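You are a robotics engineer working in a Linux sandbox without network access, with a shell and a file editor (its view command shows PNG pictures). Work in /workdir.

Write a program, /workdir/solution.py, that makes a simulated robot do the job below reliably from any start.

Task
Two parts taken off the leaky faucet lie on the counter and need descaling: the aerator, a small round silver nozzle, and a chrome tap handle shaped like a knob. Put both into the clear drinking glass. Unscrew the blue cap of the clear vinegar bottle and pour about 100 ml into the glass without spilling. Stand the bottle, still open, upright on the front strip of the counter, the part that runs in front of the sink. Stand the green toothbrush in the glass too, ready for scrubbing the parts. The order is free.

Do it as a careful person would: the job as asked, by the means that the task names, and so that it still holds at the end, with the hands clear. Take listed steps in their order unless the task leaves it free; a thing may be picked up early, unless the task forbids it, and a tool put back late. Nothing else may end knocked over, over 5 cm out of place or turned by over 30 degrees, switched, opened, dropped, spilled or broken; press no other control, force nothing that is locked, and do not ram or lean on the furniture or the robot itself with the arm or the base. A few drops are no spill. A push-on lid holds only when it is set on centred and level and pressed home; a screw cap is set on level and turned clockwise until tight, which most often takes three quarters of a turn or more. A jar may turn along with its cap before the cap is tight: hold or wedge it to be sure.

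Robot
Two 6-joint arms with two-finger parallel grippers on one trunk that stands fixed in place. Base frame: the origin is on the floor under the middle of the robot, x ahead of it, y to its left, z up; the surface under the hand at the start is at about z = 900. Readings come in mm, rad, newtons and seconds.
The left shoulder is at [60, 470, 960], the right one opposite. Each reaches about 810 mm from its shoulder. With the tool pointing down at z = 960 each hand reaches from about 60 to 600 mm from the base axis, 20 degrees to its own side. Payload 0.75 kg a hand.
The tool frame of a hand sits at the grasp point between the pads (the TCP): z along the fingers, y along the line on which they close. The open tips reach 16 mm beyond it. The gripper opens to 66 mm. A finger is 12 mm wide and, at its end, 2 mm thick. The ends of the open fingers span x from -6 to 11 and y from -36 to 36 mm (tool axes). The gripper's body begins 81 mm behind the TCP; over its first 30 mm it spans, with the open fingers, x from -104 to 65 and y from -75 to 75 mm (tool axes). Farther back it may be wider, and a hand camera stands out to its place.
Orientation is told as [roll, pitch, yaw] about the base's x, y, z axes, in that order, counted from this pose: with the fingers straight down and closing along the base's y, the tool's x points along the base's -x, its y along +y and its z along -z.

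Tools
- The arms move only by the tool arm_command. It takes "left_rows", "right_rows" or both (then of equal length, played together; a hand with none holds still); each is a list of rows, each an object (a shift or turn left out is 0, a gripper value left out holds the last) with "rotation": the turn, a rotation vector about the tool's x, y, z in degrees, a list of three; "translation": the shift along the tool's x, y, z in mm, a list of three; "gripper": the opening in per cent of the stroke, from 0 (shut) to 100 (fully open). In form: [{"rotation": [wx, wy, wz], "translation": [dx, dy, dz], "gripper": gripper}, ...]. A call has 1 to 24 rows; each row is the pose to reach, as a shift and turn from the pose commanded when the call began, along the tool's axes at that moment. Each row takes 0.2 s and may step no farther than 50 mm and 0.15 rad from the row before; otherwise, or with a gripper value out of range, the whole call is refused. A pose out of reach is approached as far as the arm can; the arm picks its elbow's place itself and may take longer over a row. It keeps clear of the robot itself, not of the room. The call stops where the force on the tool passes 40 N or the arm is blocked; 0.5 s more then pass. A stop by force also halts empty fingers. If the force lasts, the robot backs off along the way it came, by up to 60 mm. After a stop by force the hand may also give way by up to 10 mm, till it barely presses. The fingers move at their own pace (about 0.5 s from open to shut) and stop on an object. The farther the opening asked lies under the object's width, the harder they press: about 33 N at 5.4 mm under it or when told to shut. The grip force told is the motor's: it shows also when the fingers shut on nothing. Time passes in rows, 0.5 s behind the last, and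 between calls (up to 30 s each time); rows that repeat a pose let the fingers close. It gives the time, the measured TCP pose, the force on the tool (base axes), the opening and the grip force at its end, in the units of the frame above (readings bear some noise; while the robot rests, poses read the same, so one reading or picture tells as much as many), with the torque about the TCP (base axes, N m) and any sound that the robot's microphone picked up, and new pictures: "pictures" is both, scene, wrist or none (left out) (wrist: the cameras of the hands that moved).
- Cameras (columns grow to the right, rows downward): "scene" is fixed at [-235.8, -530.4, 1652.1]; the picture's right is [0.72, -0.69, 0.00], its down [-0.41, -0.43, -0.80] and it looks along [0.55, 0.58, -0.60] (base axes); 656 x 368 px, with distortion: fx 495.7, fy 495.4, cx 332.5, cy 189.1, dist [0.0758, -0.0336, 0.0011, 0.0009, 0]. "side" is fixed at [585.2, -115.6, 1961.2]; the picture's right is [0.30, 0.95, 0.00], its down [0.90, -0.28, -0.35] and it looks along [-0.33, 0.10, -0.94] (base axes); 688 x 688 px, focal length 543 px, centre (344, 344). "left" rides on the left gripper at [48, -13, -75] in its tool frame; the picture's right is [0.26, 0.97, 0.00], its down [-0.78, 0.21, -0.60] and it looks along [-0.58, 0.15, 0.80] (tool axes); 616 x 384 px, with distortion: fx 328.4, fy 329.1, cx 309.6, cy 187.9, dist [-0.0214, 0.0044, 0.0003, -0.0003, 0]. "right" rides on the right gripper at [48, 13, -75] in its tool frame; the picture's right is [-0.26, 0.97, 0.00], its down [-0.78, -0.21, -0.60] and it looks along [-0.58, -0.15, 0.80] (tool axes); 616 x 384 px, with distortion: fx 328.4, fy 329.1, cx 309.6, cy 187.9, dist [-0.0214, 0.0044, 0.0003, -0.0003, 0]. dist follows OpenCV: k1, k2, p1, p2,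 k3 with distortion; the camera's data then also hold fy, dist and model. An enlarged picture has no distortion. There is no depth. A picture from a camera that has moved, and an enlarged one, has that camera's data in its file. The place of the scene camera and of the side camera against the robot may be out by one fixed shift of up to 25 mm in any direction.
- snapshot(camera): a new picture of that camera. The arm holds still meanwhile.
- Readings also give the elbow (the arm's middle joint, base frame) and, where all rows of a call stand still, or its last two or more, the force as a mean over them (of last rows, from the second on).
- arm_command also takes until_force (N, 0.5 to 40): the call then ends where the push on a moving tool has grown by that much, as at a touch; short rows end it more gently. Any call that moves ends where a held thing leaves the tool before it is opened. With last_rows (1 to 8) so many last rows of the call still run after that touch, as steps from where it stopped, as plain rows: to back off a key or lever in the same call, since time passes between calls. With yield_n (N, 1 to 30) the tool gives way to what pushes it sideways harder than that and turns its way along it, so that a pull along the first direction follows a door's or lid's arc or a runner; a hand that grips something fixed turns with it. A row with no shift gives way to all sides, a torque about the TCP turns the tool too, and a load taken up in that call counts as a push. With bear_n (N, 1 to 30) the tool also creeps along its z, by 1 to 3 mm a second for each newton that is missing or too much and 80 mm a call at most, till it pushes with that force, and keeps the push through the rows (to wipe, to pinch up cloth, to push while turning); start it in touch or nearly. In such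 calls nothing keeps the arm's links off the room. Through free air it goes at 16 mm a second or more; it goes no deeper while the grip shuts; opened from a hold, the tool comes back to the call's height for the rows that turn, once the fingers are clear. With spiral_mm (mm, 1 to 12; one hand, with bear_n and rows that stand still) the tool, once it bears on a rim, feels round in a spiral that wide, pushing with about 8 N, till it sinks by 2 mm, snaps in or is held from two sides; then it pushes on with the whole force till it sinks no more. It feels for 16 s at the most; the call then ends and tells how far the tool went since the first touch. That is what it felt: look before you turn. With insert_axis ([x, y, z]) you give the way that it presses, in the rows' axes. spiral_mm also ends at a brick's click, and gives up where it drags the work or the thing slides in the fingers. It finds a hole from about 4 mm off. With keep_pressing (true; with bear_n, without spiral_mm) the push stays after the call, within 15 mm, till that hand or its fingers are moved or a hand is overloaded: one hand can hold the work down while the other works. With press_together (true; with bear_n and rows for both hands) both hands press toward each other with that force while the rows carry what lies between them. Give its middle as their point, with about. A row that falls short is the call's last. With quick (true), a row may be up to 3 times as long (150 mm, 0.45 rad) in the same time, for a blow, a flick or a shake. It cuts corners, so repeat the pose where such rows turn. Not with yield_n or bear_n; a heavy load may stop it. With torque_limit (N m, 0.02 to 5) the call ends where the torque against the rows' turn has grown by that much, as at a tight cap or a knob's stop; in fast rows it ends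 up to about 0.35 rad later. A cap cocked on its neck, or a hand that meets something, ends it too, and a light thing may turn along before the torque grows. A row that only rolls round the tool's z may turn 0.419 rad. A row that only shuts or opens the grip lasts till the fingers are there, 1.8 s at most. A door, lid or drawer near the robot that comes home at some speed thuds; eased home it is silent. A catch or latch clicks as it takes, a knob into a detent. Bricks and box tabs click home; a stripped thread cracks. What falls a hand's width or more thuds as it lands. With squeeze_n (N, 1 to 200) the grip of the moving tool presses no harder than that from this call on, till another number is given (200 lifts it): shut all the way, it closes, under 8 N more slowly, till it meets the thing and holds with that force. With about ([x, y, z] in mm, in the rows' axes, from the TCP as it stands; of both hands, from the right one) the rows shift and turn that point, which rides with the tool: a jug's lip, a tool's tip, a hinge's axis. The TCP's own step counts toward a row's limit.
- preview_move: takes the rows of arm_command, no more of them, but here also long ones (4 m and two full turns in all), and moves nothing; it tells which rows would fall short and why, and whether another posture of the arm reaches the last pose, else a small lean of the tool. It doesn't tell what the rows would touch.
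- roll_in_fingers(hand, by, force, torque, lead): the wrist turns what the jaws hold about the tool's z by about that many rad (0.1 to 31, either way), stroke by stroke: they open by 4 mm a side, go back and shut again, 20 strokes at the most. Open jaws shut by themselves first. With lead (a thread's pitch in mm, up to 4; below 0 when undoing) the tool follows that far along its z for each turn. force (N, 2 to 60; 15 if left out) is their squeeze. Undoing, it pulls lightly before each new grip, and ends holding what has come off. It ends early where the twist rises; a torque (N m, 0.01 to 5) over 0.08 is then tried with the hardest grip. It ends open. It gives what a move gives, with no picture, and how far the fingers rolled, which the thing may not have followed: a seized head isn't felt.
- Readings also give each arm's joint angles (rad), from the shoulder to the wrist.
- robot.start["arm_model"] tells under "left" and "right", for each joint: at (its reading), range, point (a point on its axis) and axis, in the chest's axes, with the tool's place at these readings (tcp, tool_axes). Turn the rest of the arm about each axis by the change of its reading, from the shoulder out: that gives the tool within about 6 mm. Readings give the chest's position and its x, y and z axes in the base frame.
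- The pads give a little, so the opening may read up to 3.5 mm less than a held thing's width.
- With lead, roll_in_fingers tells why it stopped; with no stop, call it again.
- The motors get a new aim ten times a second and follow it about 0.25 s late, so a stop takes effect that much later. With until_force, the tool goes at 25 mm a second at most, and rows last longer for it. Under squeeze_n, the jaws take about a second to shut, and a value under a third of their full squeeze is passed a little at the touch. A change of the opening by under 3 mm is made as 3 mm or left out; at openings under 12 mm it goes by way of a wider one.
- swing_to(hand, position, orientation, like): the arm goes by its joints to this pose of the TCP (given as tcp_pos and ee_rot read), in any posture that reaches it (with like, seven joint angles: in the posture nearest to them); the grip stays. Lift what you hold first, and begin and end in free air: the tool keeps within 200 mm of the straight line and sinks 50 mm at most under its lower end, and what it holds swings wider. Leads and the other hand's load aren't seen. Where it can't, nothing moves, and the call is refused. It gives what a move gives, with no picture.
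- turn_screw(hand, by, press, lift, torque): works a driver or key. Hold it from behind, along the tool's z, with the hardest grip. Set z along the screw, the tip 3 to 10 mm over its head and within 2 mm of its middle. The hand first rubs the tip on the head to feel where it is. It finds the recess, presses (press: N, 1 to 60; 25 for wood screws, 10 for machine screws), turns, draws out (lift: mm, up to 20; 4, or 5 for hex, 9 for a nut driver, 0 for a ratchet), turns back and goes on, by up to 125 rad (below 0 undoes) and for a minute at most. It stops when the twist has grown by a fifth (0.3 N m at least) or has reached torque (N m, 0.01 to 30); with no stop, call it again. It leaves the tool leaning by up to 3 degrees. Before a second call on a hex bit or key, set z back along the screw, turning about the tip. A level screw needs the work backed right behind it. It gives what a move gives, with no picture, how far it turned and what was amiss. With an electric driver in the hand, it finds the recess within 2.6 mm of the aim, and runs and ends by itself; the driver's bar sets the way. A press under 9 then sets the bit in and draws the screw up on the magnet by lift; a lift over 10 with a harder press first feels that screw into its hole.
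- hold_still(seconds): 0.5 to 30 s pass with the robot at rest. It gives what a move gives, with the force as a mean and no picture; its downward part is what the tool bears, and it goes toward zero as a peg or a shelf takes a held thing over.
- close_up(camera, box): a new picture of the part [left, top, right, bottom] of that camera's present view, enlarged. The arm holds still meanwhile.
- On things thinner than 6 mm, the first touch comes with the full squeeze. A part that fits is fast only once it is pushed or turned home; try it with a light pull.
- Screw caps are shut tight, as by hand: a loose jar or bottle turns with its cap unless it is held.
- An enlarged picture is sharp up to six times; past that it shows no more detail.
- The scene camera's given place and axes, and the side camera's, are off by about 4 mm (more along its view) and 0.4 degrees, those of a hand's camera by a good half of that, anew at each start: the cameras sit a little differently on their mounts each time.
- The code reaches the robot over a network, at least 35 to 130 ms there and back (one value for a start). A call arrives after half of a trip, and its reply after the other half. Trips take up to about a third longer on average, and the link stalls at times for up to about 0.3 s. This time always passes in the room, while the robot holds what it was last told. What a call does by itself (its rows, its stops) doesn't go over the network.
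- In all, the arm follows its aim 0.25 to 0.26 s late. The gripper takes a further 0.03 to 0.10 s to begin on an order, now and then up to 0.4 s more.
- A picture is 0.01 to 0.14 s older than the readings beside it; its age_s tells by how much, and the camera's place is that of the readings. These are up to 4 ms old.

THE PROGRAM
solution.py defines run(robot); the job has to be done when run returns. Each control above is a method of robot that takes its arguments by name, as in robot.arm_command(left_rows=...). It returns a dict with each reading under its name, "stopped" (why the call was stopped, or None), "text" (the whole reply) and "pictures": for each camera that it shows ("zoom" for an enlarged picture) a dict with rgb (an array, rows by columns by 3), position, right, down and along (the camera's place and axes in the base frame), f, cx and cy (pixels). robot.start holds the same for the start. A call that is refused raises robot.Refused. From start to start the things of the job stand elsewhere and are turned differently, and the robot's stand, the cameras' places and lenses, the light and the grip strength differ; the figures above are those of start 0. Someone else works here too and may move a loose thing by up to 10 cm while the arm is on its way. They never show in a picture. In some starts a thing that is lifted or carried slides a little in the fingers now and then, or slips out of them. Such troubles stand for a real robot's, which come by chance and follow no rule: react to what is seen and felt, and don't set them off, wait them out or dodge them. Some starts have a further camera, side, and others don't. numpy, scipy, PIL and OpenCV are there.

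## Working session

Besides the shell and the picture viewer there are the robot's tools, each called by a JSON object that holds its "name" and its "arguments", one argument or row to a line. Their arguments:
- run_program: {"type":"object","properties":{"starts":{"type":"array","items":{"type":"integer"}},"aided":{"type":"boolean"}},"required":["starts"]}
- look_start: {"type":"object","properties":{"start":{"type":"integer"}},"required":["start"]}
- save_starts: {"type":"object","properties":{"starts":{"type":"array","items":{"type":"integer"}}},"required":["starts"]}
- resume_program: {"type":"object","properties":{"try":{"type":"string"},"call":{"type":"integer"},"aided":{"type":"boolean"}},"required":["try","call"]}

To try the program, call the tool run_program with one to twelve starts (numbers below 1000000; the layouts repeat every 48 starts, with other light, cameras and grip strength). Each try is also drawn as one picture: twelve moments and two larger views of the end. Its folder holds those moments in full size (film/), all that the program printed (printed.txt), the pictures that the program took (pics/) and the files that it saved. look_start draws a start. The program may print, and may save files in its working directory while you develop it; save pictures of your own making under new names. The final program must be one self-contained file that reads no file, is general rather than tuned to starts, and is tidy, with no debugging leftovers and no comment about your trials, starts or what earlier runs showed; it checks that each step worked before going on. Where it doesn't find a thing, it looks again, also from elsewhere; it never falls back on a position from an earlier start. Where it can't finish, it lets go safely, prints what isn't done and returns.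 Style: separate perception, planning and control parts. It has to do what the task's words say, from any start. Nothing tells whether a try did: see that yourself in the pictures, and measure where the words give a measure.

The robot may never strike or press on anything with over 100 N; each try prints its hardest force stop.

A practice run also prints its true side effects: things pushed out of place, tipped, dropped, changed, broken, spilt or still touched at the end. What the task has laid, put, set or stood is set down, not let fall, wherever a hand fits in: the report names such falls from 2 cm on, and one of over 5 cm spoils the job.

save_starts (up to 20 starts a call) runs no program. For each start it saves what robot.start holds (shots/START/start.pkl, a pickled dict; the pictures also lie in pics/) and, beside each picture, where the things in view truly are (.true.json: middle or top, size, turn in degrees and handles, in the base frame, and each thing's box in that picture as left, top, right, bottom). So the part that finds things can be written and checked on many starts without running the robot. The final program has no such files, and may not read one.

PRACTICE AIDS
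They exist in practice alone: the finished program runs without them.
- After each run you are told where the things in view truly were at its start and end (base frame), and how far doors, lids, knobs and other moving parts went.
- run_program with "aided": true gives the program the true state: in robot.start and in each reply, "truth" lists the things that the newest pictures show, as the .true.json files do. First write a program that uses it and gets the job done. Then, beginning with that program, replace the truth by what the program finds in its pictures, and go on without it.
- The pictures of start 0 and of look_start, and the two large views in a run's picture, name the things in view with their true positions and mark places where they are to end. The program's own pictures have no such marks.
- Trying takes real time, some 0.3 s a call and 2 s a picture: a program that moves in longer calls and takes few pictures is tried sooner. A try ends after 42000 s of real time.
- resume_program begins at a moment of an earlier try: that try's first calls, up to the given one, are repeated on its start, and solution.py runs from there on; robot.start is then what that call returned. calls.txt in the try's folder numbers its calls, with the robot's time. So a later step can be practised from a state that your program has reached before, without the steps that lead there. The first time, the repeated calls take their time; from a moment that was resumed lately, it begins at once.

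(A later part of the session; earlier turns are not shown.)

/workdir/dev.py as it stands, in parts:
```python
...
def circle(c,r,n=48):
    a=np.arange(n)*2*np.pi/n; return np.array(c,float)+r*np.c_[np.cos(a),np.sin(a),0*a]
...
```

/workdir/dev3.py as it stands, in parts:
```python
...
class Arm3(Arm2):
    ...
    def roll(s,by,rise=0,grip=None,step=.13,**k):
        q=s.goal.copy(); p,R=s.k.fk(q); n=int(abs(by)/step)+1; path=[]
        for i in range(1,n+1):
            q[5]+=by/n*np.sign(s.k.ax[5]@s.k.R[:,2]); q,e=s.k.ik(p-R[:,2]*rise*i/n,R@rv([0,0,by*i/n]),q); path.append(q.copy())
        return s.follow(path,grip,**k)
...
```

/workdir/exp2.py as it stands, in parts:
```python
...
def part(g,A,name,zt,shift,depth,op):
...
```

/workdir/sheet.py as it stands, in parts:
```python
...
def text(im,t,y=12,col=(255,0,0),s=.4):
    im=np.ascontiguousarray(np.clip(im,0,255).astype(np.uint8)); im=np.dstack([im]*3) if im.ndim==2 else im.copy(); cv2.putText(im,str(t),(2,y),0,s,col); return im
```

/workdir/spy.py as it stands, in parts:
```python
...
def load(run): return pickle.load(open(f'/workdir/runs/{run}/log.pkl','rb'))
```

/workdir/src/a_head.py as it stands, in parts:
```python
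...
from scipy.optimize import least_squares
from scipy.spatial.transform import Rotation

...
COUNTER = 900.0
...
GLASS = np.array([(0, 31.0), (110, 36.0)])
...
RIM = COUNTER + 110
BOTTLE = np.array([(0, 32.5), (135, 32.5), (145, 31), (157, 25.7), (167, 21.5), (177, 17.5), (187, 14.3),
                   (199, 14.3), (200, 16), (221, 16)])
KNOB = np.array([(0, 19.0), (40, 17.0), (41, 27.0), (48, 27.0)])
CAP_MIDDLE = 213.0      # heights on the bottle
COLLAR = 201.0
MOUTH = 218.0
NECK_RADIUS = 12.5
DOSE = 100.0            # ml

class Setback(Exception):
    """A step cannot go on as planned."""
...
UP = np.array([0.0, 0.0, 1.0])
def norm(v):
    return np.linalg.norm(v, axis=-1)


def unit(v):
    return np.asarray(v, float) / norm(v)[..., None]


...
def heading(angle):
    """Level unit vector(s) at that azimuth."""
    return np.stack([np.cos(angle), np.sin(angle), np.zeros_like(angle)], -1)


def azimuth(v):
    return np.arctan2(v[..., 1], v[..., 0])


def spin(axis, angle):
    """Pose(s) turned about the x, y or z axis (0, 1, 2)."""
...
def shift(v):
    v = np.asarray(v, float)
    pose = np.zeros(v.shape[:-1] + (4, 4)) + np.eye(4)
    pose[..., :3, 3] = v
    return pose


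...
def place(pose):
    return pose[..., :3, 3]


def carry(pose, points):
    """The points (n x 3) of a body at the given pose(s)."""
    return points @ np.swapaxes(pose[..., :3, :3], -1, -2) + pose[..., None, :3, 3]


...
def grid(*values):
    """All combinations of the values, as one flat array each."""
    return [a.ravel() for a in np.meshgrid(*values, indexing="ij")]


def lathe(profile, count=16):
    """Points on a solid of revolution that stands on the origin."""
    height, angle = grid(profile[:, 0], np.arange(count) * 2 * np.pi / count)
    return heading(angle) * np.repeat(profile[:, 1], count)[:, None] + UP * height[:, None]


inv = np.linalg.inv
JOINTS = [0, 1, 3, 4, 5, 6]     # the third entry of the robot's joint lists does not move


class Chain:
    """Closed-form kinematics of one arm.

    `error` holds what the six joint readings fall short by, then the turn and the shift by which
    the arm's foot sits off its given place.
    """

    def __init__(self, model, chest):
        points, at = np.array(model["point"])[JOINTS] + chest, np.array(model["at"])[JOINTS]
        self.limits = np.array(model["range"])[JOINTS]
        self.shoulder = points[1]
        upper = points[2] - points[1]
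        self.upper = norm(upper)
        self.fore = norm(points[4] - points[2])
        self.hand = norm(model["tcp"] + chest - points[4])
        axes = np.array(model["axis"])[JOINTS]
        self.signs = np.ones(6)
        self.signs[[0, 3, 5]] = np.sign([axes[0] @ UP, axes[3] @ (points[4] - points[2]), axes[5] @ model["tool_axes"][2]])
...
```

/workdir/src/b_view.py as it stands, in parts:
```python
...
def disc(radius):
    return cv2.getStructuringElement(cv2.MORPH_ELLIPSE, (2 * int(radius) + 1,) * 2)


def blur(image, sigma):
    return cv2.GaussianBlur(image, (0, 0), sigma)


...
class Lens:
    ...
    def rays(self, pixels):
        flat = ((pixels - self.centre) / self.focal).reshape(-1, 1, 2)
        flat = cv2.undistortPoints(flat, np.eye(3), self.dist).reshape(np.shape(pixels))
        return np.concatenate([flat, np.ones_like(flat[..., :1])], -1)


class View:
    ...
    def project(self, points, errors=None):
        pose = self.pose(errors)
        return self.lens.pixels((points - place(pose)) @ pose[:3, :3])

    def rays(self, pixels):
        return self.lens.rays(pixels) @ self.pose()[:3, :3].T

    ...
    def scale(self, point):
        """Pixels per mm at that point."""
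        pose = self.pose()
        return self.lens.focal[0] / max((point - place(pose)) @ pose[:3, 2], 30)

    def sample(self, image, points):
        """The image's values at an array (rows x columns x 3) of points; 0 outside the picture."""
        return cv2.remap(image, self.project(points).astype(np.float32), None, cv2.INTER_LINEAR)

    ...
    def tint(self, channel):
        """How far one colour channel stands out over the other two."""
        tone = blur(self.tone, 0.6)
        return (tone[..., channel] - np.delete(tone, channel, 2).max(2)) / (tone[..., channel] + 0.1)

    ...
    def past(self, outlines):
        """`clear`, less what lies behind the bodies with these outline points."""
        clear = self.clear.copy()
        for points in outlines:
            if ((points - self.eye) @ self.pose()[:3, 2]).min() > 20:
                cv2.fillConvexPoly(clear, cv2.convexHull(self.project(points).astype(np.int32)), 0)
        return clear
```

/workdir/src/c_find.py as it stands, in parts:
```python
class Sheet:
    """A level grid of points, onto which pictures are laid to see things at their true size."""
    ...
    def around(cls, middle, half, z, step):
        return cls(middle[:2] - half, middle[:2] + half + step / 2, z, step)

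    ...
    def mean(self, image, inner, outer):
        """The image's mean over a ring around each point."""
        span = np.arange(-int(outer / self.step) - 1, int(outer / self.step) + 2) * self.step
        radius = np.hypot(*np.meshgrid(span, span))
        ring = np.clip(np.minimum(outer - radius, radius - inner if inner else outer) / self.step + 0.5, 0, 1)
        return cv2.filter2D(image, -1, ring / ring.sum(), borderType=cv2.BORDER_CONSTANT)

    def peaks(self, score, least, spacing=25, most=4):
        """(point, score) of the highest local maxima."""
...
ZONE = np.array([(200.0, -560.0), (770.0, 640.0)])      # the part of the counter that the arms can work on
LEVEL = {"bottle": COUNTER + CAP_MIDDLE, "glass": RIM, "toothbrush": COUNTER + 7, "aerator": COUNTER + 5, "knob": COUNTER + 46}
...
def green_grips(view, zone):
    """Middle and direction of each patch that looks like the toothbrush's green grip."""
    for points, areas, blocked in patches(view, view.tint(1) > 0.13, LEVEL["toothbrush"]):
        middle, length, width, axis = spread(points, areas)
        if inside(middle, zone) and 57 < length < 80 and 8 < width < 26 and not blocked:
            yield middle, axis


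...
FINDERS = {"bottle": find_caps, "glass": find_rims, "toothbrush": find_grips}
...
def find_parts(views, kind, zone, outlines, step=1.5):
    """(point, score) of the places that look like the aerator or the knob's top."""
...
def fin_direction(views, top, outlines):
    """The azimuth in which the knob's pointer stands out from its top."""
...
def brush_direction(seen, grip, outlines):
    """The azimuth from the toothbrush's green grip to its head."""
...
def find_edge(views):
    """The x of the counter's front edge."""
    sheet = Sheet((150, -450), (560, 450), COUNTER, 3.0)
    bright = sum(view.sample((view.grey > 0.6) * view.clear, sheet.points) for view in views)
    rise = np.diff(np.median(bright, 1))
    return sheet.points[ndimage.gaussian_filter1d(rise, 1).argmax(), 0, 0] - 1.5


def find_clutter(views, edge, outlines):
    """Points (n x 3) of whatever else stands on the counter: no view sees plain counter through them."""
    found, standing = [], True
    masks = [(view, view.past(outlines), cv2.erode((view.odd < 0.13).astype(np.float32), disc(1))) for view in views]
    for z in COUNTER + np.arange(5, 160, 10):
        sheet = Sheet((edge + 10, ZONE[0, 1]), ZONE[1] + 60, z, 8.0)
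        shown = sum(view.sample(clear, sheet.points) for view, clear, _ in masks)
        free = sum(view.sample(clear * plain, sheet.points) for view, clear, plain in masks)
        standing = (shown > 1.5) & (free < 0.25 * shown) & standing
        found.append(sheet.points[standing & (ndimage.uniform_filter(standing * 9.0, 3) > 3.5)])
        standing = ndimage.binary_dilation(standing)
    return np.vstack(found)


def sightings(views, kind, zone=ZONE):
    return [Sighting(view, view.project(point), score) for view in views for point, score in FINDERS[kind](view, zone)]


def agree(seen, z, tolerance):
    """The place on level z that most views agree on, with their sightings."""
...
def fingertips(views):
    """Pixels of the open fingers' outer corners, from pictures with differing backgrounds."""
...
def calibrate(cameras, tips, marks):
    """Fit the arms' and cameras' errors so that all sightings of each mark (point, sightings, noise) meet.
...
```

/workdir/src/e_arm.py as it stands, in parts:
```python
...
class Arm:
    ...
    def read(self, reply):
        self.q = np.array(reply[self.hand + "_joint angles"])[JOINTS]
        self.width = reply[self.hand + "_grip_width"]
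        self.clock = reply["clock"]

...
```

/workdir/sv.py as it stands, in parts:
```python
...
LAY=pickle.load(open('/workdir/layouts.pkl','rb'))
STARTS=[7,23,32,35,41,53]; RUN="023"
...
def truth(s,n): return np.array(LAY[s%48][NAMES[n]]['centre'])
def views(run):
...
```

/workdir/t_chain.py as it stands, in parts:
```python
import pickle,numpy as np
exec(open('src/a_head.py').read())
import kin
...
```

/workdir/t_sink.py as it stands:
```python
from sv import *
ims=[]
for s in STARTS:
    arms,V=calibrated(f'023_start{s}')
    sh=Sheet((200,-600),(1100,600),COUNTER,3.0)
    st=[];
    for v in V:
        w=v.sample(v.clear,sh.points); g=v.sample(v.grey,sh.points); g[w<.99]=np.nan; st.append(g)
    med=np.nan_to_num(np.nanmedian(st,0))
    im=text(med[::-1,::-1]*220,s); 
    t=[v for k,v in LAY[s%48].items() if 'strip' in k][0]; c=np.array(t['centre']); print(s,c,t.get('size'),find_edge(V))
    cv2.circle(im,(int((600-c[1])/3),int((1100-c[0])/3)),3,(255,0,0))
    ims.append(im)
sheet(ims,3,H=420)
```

View /workdir/v/a.png

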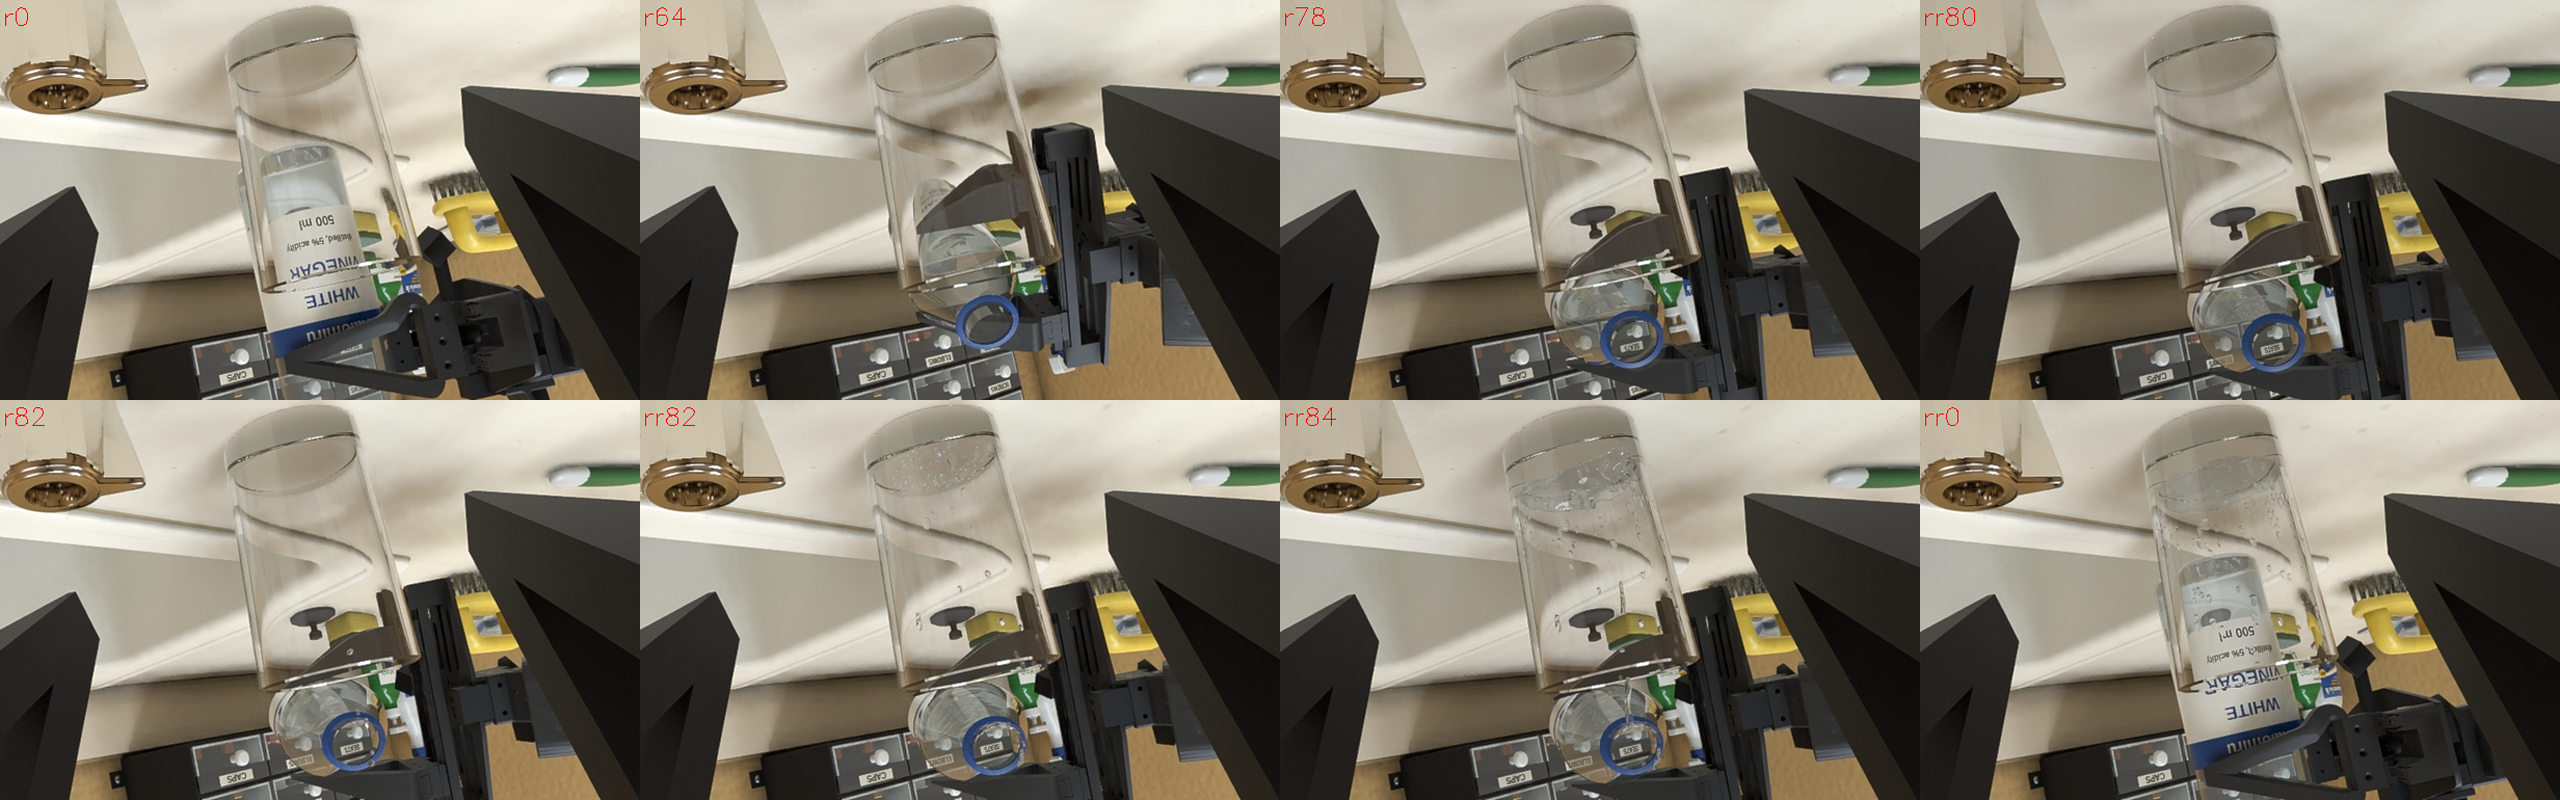

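```bash
cd /workdir && export OMP_NUM_THREADS=1 OPENBLAS_NUM_THREADS=1; python -W ignore t_sink.py 2>&1 | tail -5; python -c "
import pickle; L=pickle.load(open('layouts.pkl','rb')); print(L[0])"
```

```text
Traceback (most recent call last):
  File "/workdir/t_sink.py", line 11, in <module>
    t=[v for k,v in LAY[s%48].items() if 'strip' in k][0]; c=np.array(t['centre']); print(s,c,t.get('size'),find_edge(V))
                                                                      ~^^^^^^^^^^
KeyError: 'centre'
{'aerator': {'name': 'aerator', 'centre': [295.0, -256.0, 905.0], 'size': [25.0, 25.0, 10.0], 'yaw': 157.0, 'tilt': 0, 'foot_top_z': [900.0, 910.0]}, 'glass': {'name': 'glass', 'centre': [434.0, -65.0, 955.0], 'size': [72.0, 70.0, 110.0], 'yaw': -43.0, 'tilt': 0, 'foot_top_z': [900.0, 1010.0]}, 'cold tap handle': {'name': 'cold tap handle', 'centre': [427.0, -187.0, 924.0], 'size': [46.0, 38.0, 48.0], 'yaw': 129.0, 'tilt': 0, 'foot_top_z': [900.0, 948.0]}, 'vinegar bottle': {'name': 'vinegar bottle', 'centre': [413.0, 64.0, 1009.0], 'size': [66.0, 66.0, 218.0], 'yaw': -51.0, 'tilt': 0, 'foot_top_z': [900.0, 1118.0]}, 'counter front strip': {'name': 'counter front strip', 'top': [385.0, -100.0, 900.0], 'size': [2000.0, 260.0], 'yaw': -90.0}, 'toothbrush': {'name': 'toothbrush', 'centre': [345.0, 217.0, 908.0], 'size': [190.0, 15.0, 17.0], 'yaw': 114.0, 'tilt': 0, 'foot_top_z': [900.0, 917.0], 'handles': [[361.0, 182.0, 904.0]], 'box': [-5, -10, 113, 30]}, 'scrubbing brush': {'name': 'scrubbing brush', 'centre': [560.0, 388.0, 942.0], 'size': [163.0, 63.0, 84.0], 'yaw': -87.0, 'tilt': 0, 'foot_top_z': [900.0, 984.0], 'handles': [[559.0, 398.0, 975.0]], 'box': [147, 190, 277, 265]}, 'vinegar bottle cap': {'name': 'vinegar bottle cap', 'centre': [413.0, 64.0, 1113.0],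 'size': [32.0, 32.0, 16.0], 'yaw': -51.0, 'tilt': 0, 'foot_top_z': [1105.0, 1121.0]}}
```

```bash
cd /workdir && export OMP_NUM_THREADS=1 OPENBLAS_NUM_THREADS=1; sed -i "s/t\['centre'\]); print/t['top']); print/" t_sink.py; python -W ignore t_sink.py 2>&1 | tail -7
```

```text
7 [385.   0. 900.] [2000.0, 260.0] 244.5
23 [385.  50. 900.] [2000.0, 260.0] 247.5
32 [435.   0. 900.] [2000.0, 260.0] 295.5
35 [385.   0. 900.] [2000.0, 260.0] 244.5
41 [ 585. -100.  900.] [2000.0, 260.0] 445.5
53 [385.   0. 900.] [2000.0, 260.0] 247.5
```

View /workdir/v/a.png

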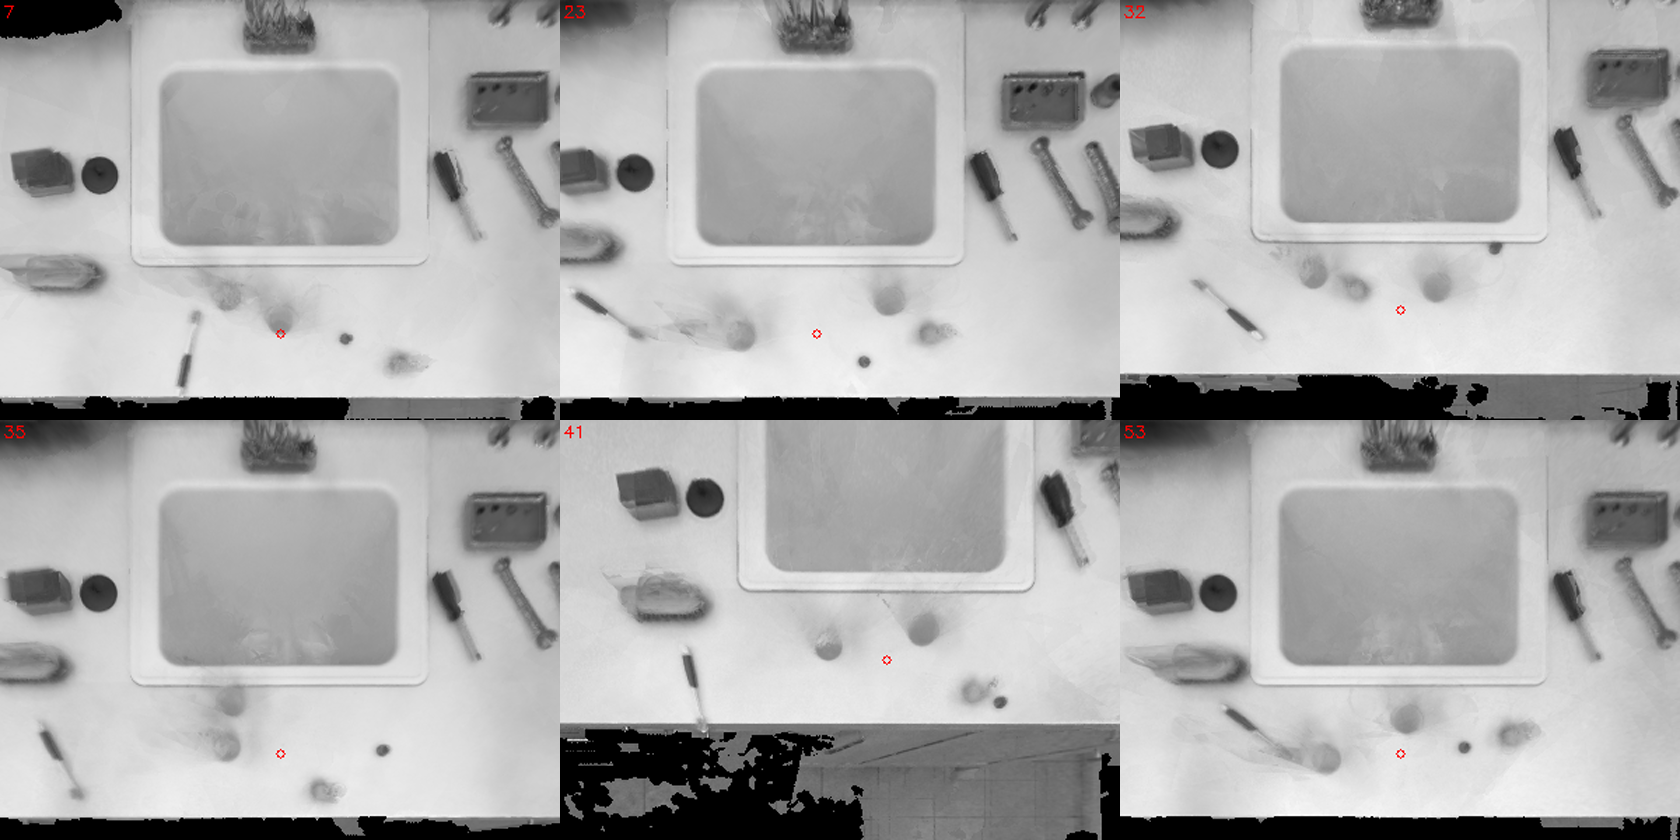

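```bash
cd /workdir && python - <<'E'
import re
s=open('src/a_head.py').read()
s=s.replace("from scipy.spatial.transform import Rotation","from scipy.spatial import cKDTree\nfrom scipy.spatial.transform import Rotation")
s=s.replace('''KNOB = np.array([(0, 19.0), (40, 17.0), (41, 27.0), (48, 27.0)])
''','''CAP = np.array([(0, 16.0), (15, 16.0), (16, 15.0)])
AERATOR = np.array([(0, 12.5), (10, 12.5)])
KNOB = np.array([(0, 19.0), (40, 16.0), (48, 15.0)])
FIN = 29.0              # the knob's pointer, from its axis
BRUSH = (-58.0, 132.0)  # the toothbrush's tail and head, from the middle of its green grip
''')
s=s.replace('''MOUTH = 218.0
''','''MOUTH = 218.0
CAP_TOP = 221.0
''')
a=s.index('def lathe'); b=s.index('inv = np.linalg.inv')
s=s[:a]+'''def lathe(profile, count=16):
    """Points on a solid of revolution that stands on the origin."""
    height, angle = grid(np.union1d(profile[:, 0], np.arange(*profile[[0, -1], 0], 12)), np.arange(count) * 2 * np.pi / count)
    return heading(angle) * np.interp(height, *profile.T)[:, None] + UP * height[:, None]


def inv(pose):
    back = shift(-(place(pose)[..., None, :] @ pose[..., :3, :3])[..., 0, :])
    back[..., :3, :3] = np.swapaxes(pose[..., :3, :3], -1, -2)
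    return back


def standing(point, toward=0.0):
    """The pose(s) of a thing that stands on the counter under the point."""
    return shift(point * [1, 1, 0] + UP * COUNTER) @ spin(2, toward)


# A thing's origin is on the counter, under its axis; its x points along the pointer or to the brush's head.
SHAPES = {
    "bottle": lathe(BOTTLE),
    "glass": lathe(GLASS, 20),
    "cap": lathe(CAP, 8),
    "aerator": lathe(AERATOR, 8),
    "knob": np.vstack([lathe(KNOB, 12), [(22, 0, 40), (FIN, 0, 42), (FIN, 0, 47)]]),
    "toothbrush": np.stack(grid(np.linspace(*BRUSH, 20), [-6.0, 6.0], [1.0, 14.0]), -1),
}
'''+s[b+len('inv = np.linalg.inv\n'):]
open('src/a_head.py','w').write(s)

s=open('src/c_find.py').read()
a=s.index('def find_clutter'); b=s.index('def sightings')
s=s[:a]+'''def find_sink(views, edge):
    """The y of the middle of the sink's basin, which is darker than its rim."""
    sheet = Sheet((edge + 345, -700), (edge + 460, 700), COUNTER, 4.0)
    greys = np.ma.array([view.sample(view.grey, sheet.points) for view in views],
                        mask=[view.sample(view.clear, sheet.points) < 0.99 for view in views])
    across = np.ma.median(greys, (0, 1)).filled(1)
    apart = abs(np.arange(-75, 76) * sheet.step)
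    score = np.correlate(np.minimum(across, 1), (apart > 260) * 1.0 - (apart > 210) * (apart < 252), "valid")
    return sheet.points[0, 75 + score.argmax(), 1]


def find_clutter(views, edge, outlines):
    """Points (n x 3) of whatever else stands on the counter: no view sees plain counter through them."""
    found, solid = [], True
    masks = [(view, view.past(outlines), cv2.erode((view.odd < 0.13).astype(np.float32), disc(1))) for view in views]
    for z in COUNTER + np.arange(5, 130, 10):
        sheet = Sheet((edge + 10, ZONE[0, 1]), ZONE[1] + 60, z, 8.0)
        shown = sum(view.sample(clear, sheet.points) for view, clear, _ in masks)
        free = sum(view.sample(clear * plain, sheet.points) for view, clear, plain in masks)
        solid = (shown > 2.5) & (free < np.maximum(0.9, 0.1 * shown)) & solid
        found.append(sheet.points[solid & (ndimage.uniform_filter(solid * 9.0, 3) > 3.5)])
        solid = ndimage.binary_dilation(solid)
    return np.vstack(found)


def find_ring(view, guess, reach, inner, outer):
    """Middle and score of the level pattern of concentric edges, within reach of the guess."""
    sheet = Sheet.around(guess, reach + outer + 2, guess[2], outer / 40)
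    grey = view.sample(blur(view.grey, max(0.5, 0.6 * view.scale(guess) * sheet.step)), sheet.points)
    along, across = np.gradient(blur(grey, 0.7))
    slope = (along + 1j * across) * cv2.erode(view.sample(view.clear, sheet.points), disc(3))
    edges = slope ** 2 / (abs(slope) ** 2 + 0.02 ** 2)
    offsets = np.add.outer(np.arange(-40, 41), 1j * np.arange(-40, 41)) * sheet.step
    ring = np.exp(2j * np.angle(offsets)) * (abs(offsets) >= inner) * (abs(offsets) <= outer)
    ring /= abs(ring).sum()
    score = sum(cv2.filter2D(part(edges).copy(), -1, part(ring).copy()) for part in (np.real, np.imag))
    return (sheet.peaks(score * (norm(sheet.points - guess) < reach), 0, most=1) or [(guess, 0.0)])[0]


def fit_blue(view, points, steady=30.0):
    """The shift that lays the outline of a convex blue body (given as points) on the picture's, and the share that fits."""
    blue = blur(np.clip(view.tint(2), 0, 0.35), 1.0)
    middle = points.mean(0)
    size = cv2.contourArea(cv2.convexHull(view.project(points).astype(np.float32)))
    count, _, stats, middles = cv2.connectedComponentsWithStats(ndimage.binary_fill_holes(blue > 0.15).astype(np.uint8))
    blobs = [middles[i] for i in range(1, count) if stats[i, 2] * stats[i, 3] > 0.3 * size and stats[i, 4] < 3 * size]
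    if not blobs:
        return np.zeros(3), 0.0
    ray = unit(view.rays(min(blobs, key=lambda pixel: norm(pixel - view.project(middle)))))
    moved, pixel = view.eye + ray * norm(middle - view.eye) - middle, view.scale(middle)
    for reach in (7.0, 4.0, 2.0, 1.2):
        hull = cv2.convexHull(view.project(points + moved).astype(np.float32))[:, 0]
        hull = np.vstack([hull, hull[:1]])
        run = np.r_[0, np.cumsum(norm(np.diff(hull, axis=0)))]
        line = np.stack([np.interp(np.arange(90) * run[-1] / 90, run, column) for column in hull.T], -1)
        normals = unit(np.roll(line, -1, 0) - np.roll(line, 1, 0))[:, ::-1] * [1, -1]
        normals *= np.sign(((line - line.mean(0)) * normals).sum())
        probes = line[:, None] + normals[:, None] * np.linspace(-1, 1, 41)[:, None] * max(reach * pixel, 4)
        profiles = cv2.remap(blue, probes.astype(np.float32), None, cv2.INTER_LINEAR, borderMode=cv2.BORDER_REPLICATE)
        steepest = ndimage.gaussian_filter1d(profiles, 1.5, axis=1, order=1).argmin(1)
        good = (np.ptp(profiles, axis=1) > 0.12) & (steepest % 40 > 0)
        extents = (probes[np.arange(90), steepest] * normals).sum(1)[good]

        def misses(x):
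            return np.r_[((view.project(points + x) @ normals[good].T).max(0) - extents) / pixel, x @ ray / steady]

        fit = least_squares(misses, moved, loss="cauchy", f_scale=reach / 4, max_nfev=12)
        moved = fit.x
    return moved, (abs(fit.fun[:-1]) < 0.6).sum() / 90


'''+s[b:]
s+='''

BLUE_TOP = lathe(np.array([(200.5, 16.0), (220, 16.0), (CAP_TOP, 15.0)]), 48)
BLUE_COLLAR = lathe(np.array([(COLLAR - 1, 16.0), (COLLAR + 2, 16.0)]), 48)
RINGS = {"glass": (RIM, 32.5, 36.5), "knob": (COUNTER + 47, 8, 17), "aerator": (COUNTER + 10, 9, 13.5)}


def near(point, reach):
    return point[:2] + [[-reach], [reach]]


class Scene:
    """What is known of the counter and of the things that stand on it."""

    def __init__(self):
        self.things = {}
        self.clutter = np.empty((0, 3))
        self.edge = self.sink = None
        self.capped = True

    def points(self, but=()):
        return [carry(pose, SHAPES[kind]) for kind, pose in self.things.items() if kind not in but]

    def outlines(self, but=()):
        return [(points[:, None] + 6 * heading(np.arange(4) * np.pi / 2)).reshape(-1, 3) for points in self.points(but)]

    def landmark(self, kind):
        """The point of the thing that a close look is aimed at."""
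        return place(self.things[kind]) * [1, 1, 0] + UP * LEVEL[kind]

    def learn(self, cameras, views):
        """Calibrate the arms on a survey's pictures, and map the counter."""
        tips = []
        for camera in cameras:
            own = [view for view in views if view.camera is camera]
            colours = np.concatenate([view.rgb[::4, ::4].reshape(-1, 3) for view in own])
            camera.white = np.median(colours[colours.sum(1) >= np.percentile(colours.sum(1), 75)], 0)
            tips.append(fingertips(own))
        seen = {kind: sightings(views, kind) for kind in FINDERS}
        for tolerance in (45, 8):
            marks = [(*agree(seen[kind], LEVEL[kind], tolerance), 0.3) for kind in seen]
            marks = [mark for mark in marks if len(mark[1]) > 2]
            if len(marks) < 2:
                raise Setback("too few things are in view")
            calibrate(cameras, tips, marks)
        self.edge = find_edge(views)
        self.sink = find_sink(views, self.edge)
        for kind in LEVEL:
            self.find(kind, views)
        self.clutter = find_clutter(views, self.edge, self.outlines())

    def find(self, kind, views, zone=ZONE):
        """Look for the thing in these pictures; tells whether it was found."""
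        others, toward = self.outlines(but=[kind]), 0.0
        if kind in FINDERS:
            point, seen = agree(sightings(views, kind, zone), LEVEL[kind], 10)
            if len(seen) < 2:
                return False
            if kind == "toothbrush":
                toward = brush_direction(seen, point, others)
        else:
            strip = np.clip(zone, (self.edge + 5, self.sink - 420), (self.edge + 320, self.sink + 420))
            point, score = max(find_parts(views, kind, strip, others), key=lambda peak: peak[1], default=(None, 0))
            if score < 0.25:
                return False
            if kind == "knob":
                toward = fin_direction(views, point, others)
        self.things[kind] = standing(point, toward)
        return True

    def refine(self, kind, view):
        """Correct the thing's place by a close picture of it; tells whether it is still about there."""
        pose = self.things[kind]
        if kind == "bottle":
            moved, share = fit_blue(view, carry(pose, BLUE_TOP if self.capped else BLUE_COLLAR))
            found, pose = share > 0.4 and abs(moved[2]) < 15, standing(place(pose) + moved)
        elif kind == "toothbrush":
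            grips = list(green_grips(view, near(place(pose), 25)))
            found = bool(grips) and abs(grips[0][1] @ pose[:3, 0]) > 0.97
            if found:
                pose = standing(grips[0][0], azimuth(grips[0][1] * (grips[0][1] @ pose[:3, 0])))
        else:
            z, inner, outer = RINGS[kind]
            point, score = find_ring(view, place(pose) + UP * (z - COUNTER), 22, inner, outer)
            found, pose = score > 0.15, standing(point, azimuth(pose[:3, 0]))
        if found:
            self.things[kind] = pose
        return found
'''
open('src/c_find.py','w').write(s)
E
cat > t_learn.py <<'E'
from sv import *
import time,sys
ims=[]
for s in STARTS:
    arms,V=views(f'023_start{s}'); sc=Scene(); t=time.time(); sc.learn([a.camera for a in arms.values()],V)
    print(s,'%.1fs'%(time.time()-t),sc.edge,sc.sink,LAY[s%48]['counter front strip']['top'][:2],{k:(place(p)-truth(s,k))[:2] for k,p in sc.things.items()},len(sc.clutter))
    im=np.zeros((330,600,3),np.uint8)
    for p in sc.clutter: cv2.circle(im,(int((700-p[1])/2.2),int((860-p[0])/2.2)),2,(int(p[2]-900)*2,100,255-int(p[2]-900)*2),-1)
    for P in sc.points():
        for p in P: cv2.circle(im,(int((700-p[1])/2.2),int((860-p[0])/2.2)),0,(255,255,255),-1)
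    ims.append(text(im,s))
    pickle.dump(sc.clutter,open(f'/tmp/clutter{s}.pkl','wb'))
sheet(ims,3)
E
export OMP_NUM_THREADS=1 OPENBLAS_NUM_THREADS=1; python t_learn.py
```

```text
7 14.8s 244.5 0.0 [385.0, 0.0] {'bottle': array([-0.9, -0.1]), 'glass': array([-0.4, -0.9]), 'toothbrush': array([-37.1,   6.2]), 'aerator': array([-0.4, -1.8]), 'knob': array([-0.7, -2.7])} 4424
23 14.4s 247.5 52.0 [385.0, 50.0] {'bottle': array([-1.3, -0.4]), 'glass': array([-0.7, -0.6]), 'toothbrush': array([20.1, 31. ]), 'aerator': array([-0.4, -0.4]), 'knob': array([0.2, 2.8])} 5224
32 14.8s 295.5 0.0 [435.0, 0.0] {'bottle': array([-0.9, -1.2]), 'glass': array([-1.3, -1.1]), 'toothbrush': array([-23.4, -27.4]), 'aerator': array([-1.1, -1.4]), 'knob': array([-1.6, -3.9])} 4888
35 13.5s 244.5 0.0 [385.0, 0.0] {'bottle': array([-1.2,  1.6]), 'glass': array([-0.8,  1.3]), 'toothbrush': array([32. , 18.2]), 'aerator': array([-0.7,  0.7]), 'knob': array([2.7, 1.3])} 5280
41 15.0s 445.5 -100.0 [585.0, -100.0] {'bottle': array([-0.5, -1. ]), 'glass': array([-0.1, -0.6]), 'toothbrush': array([36.8,  8.5]), 'aerator': array([-0.8, -0.5]), 'knob': array([-2.2,  0.1])} 2640
53 14.5s 247.5 0.0 [385.0, 0.0] {'bottle': array([-1.4,  0.7]), 'glass': array([-0.7,  0.6]), 'toothbrush': array([21.6, 29.9]), 'aerator': array([-0.3,  0.7]), 'knob': array([-0.7, -0.6])} 4779
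```

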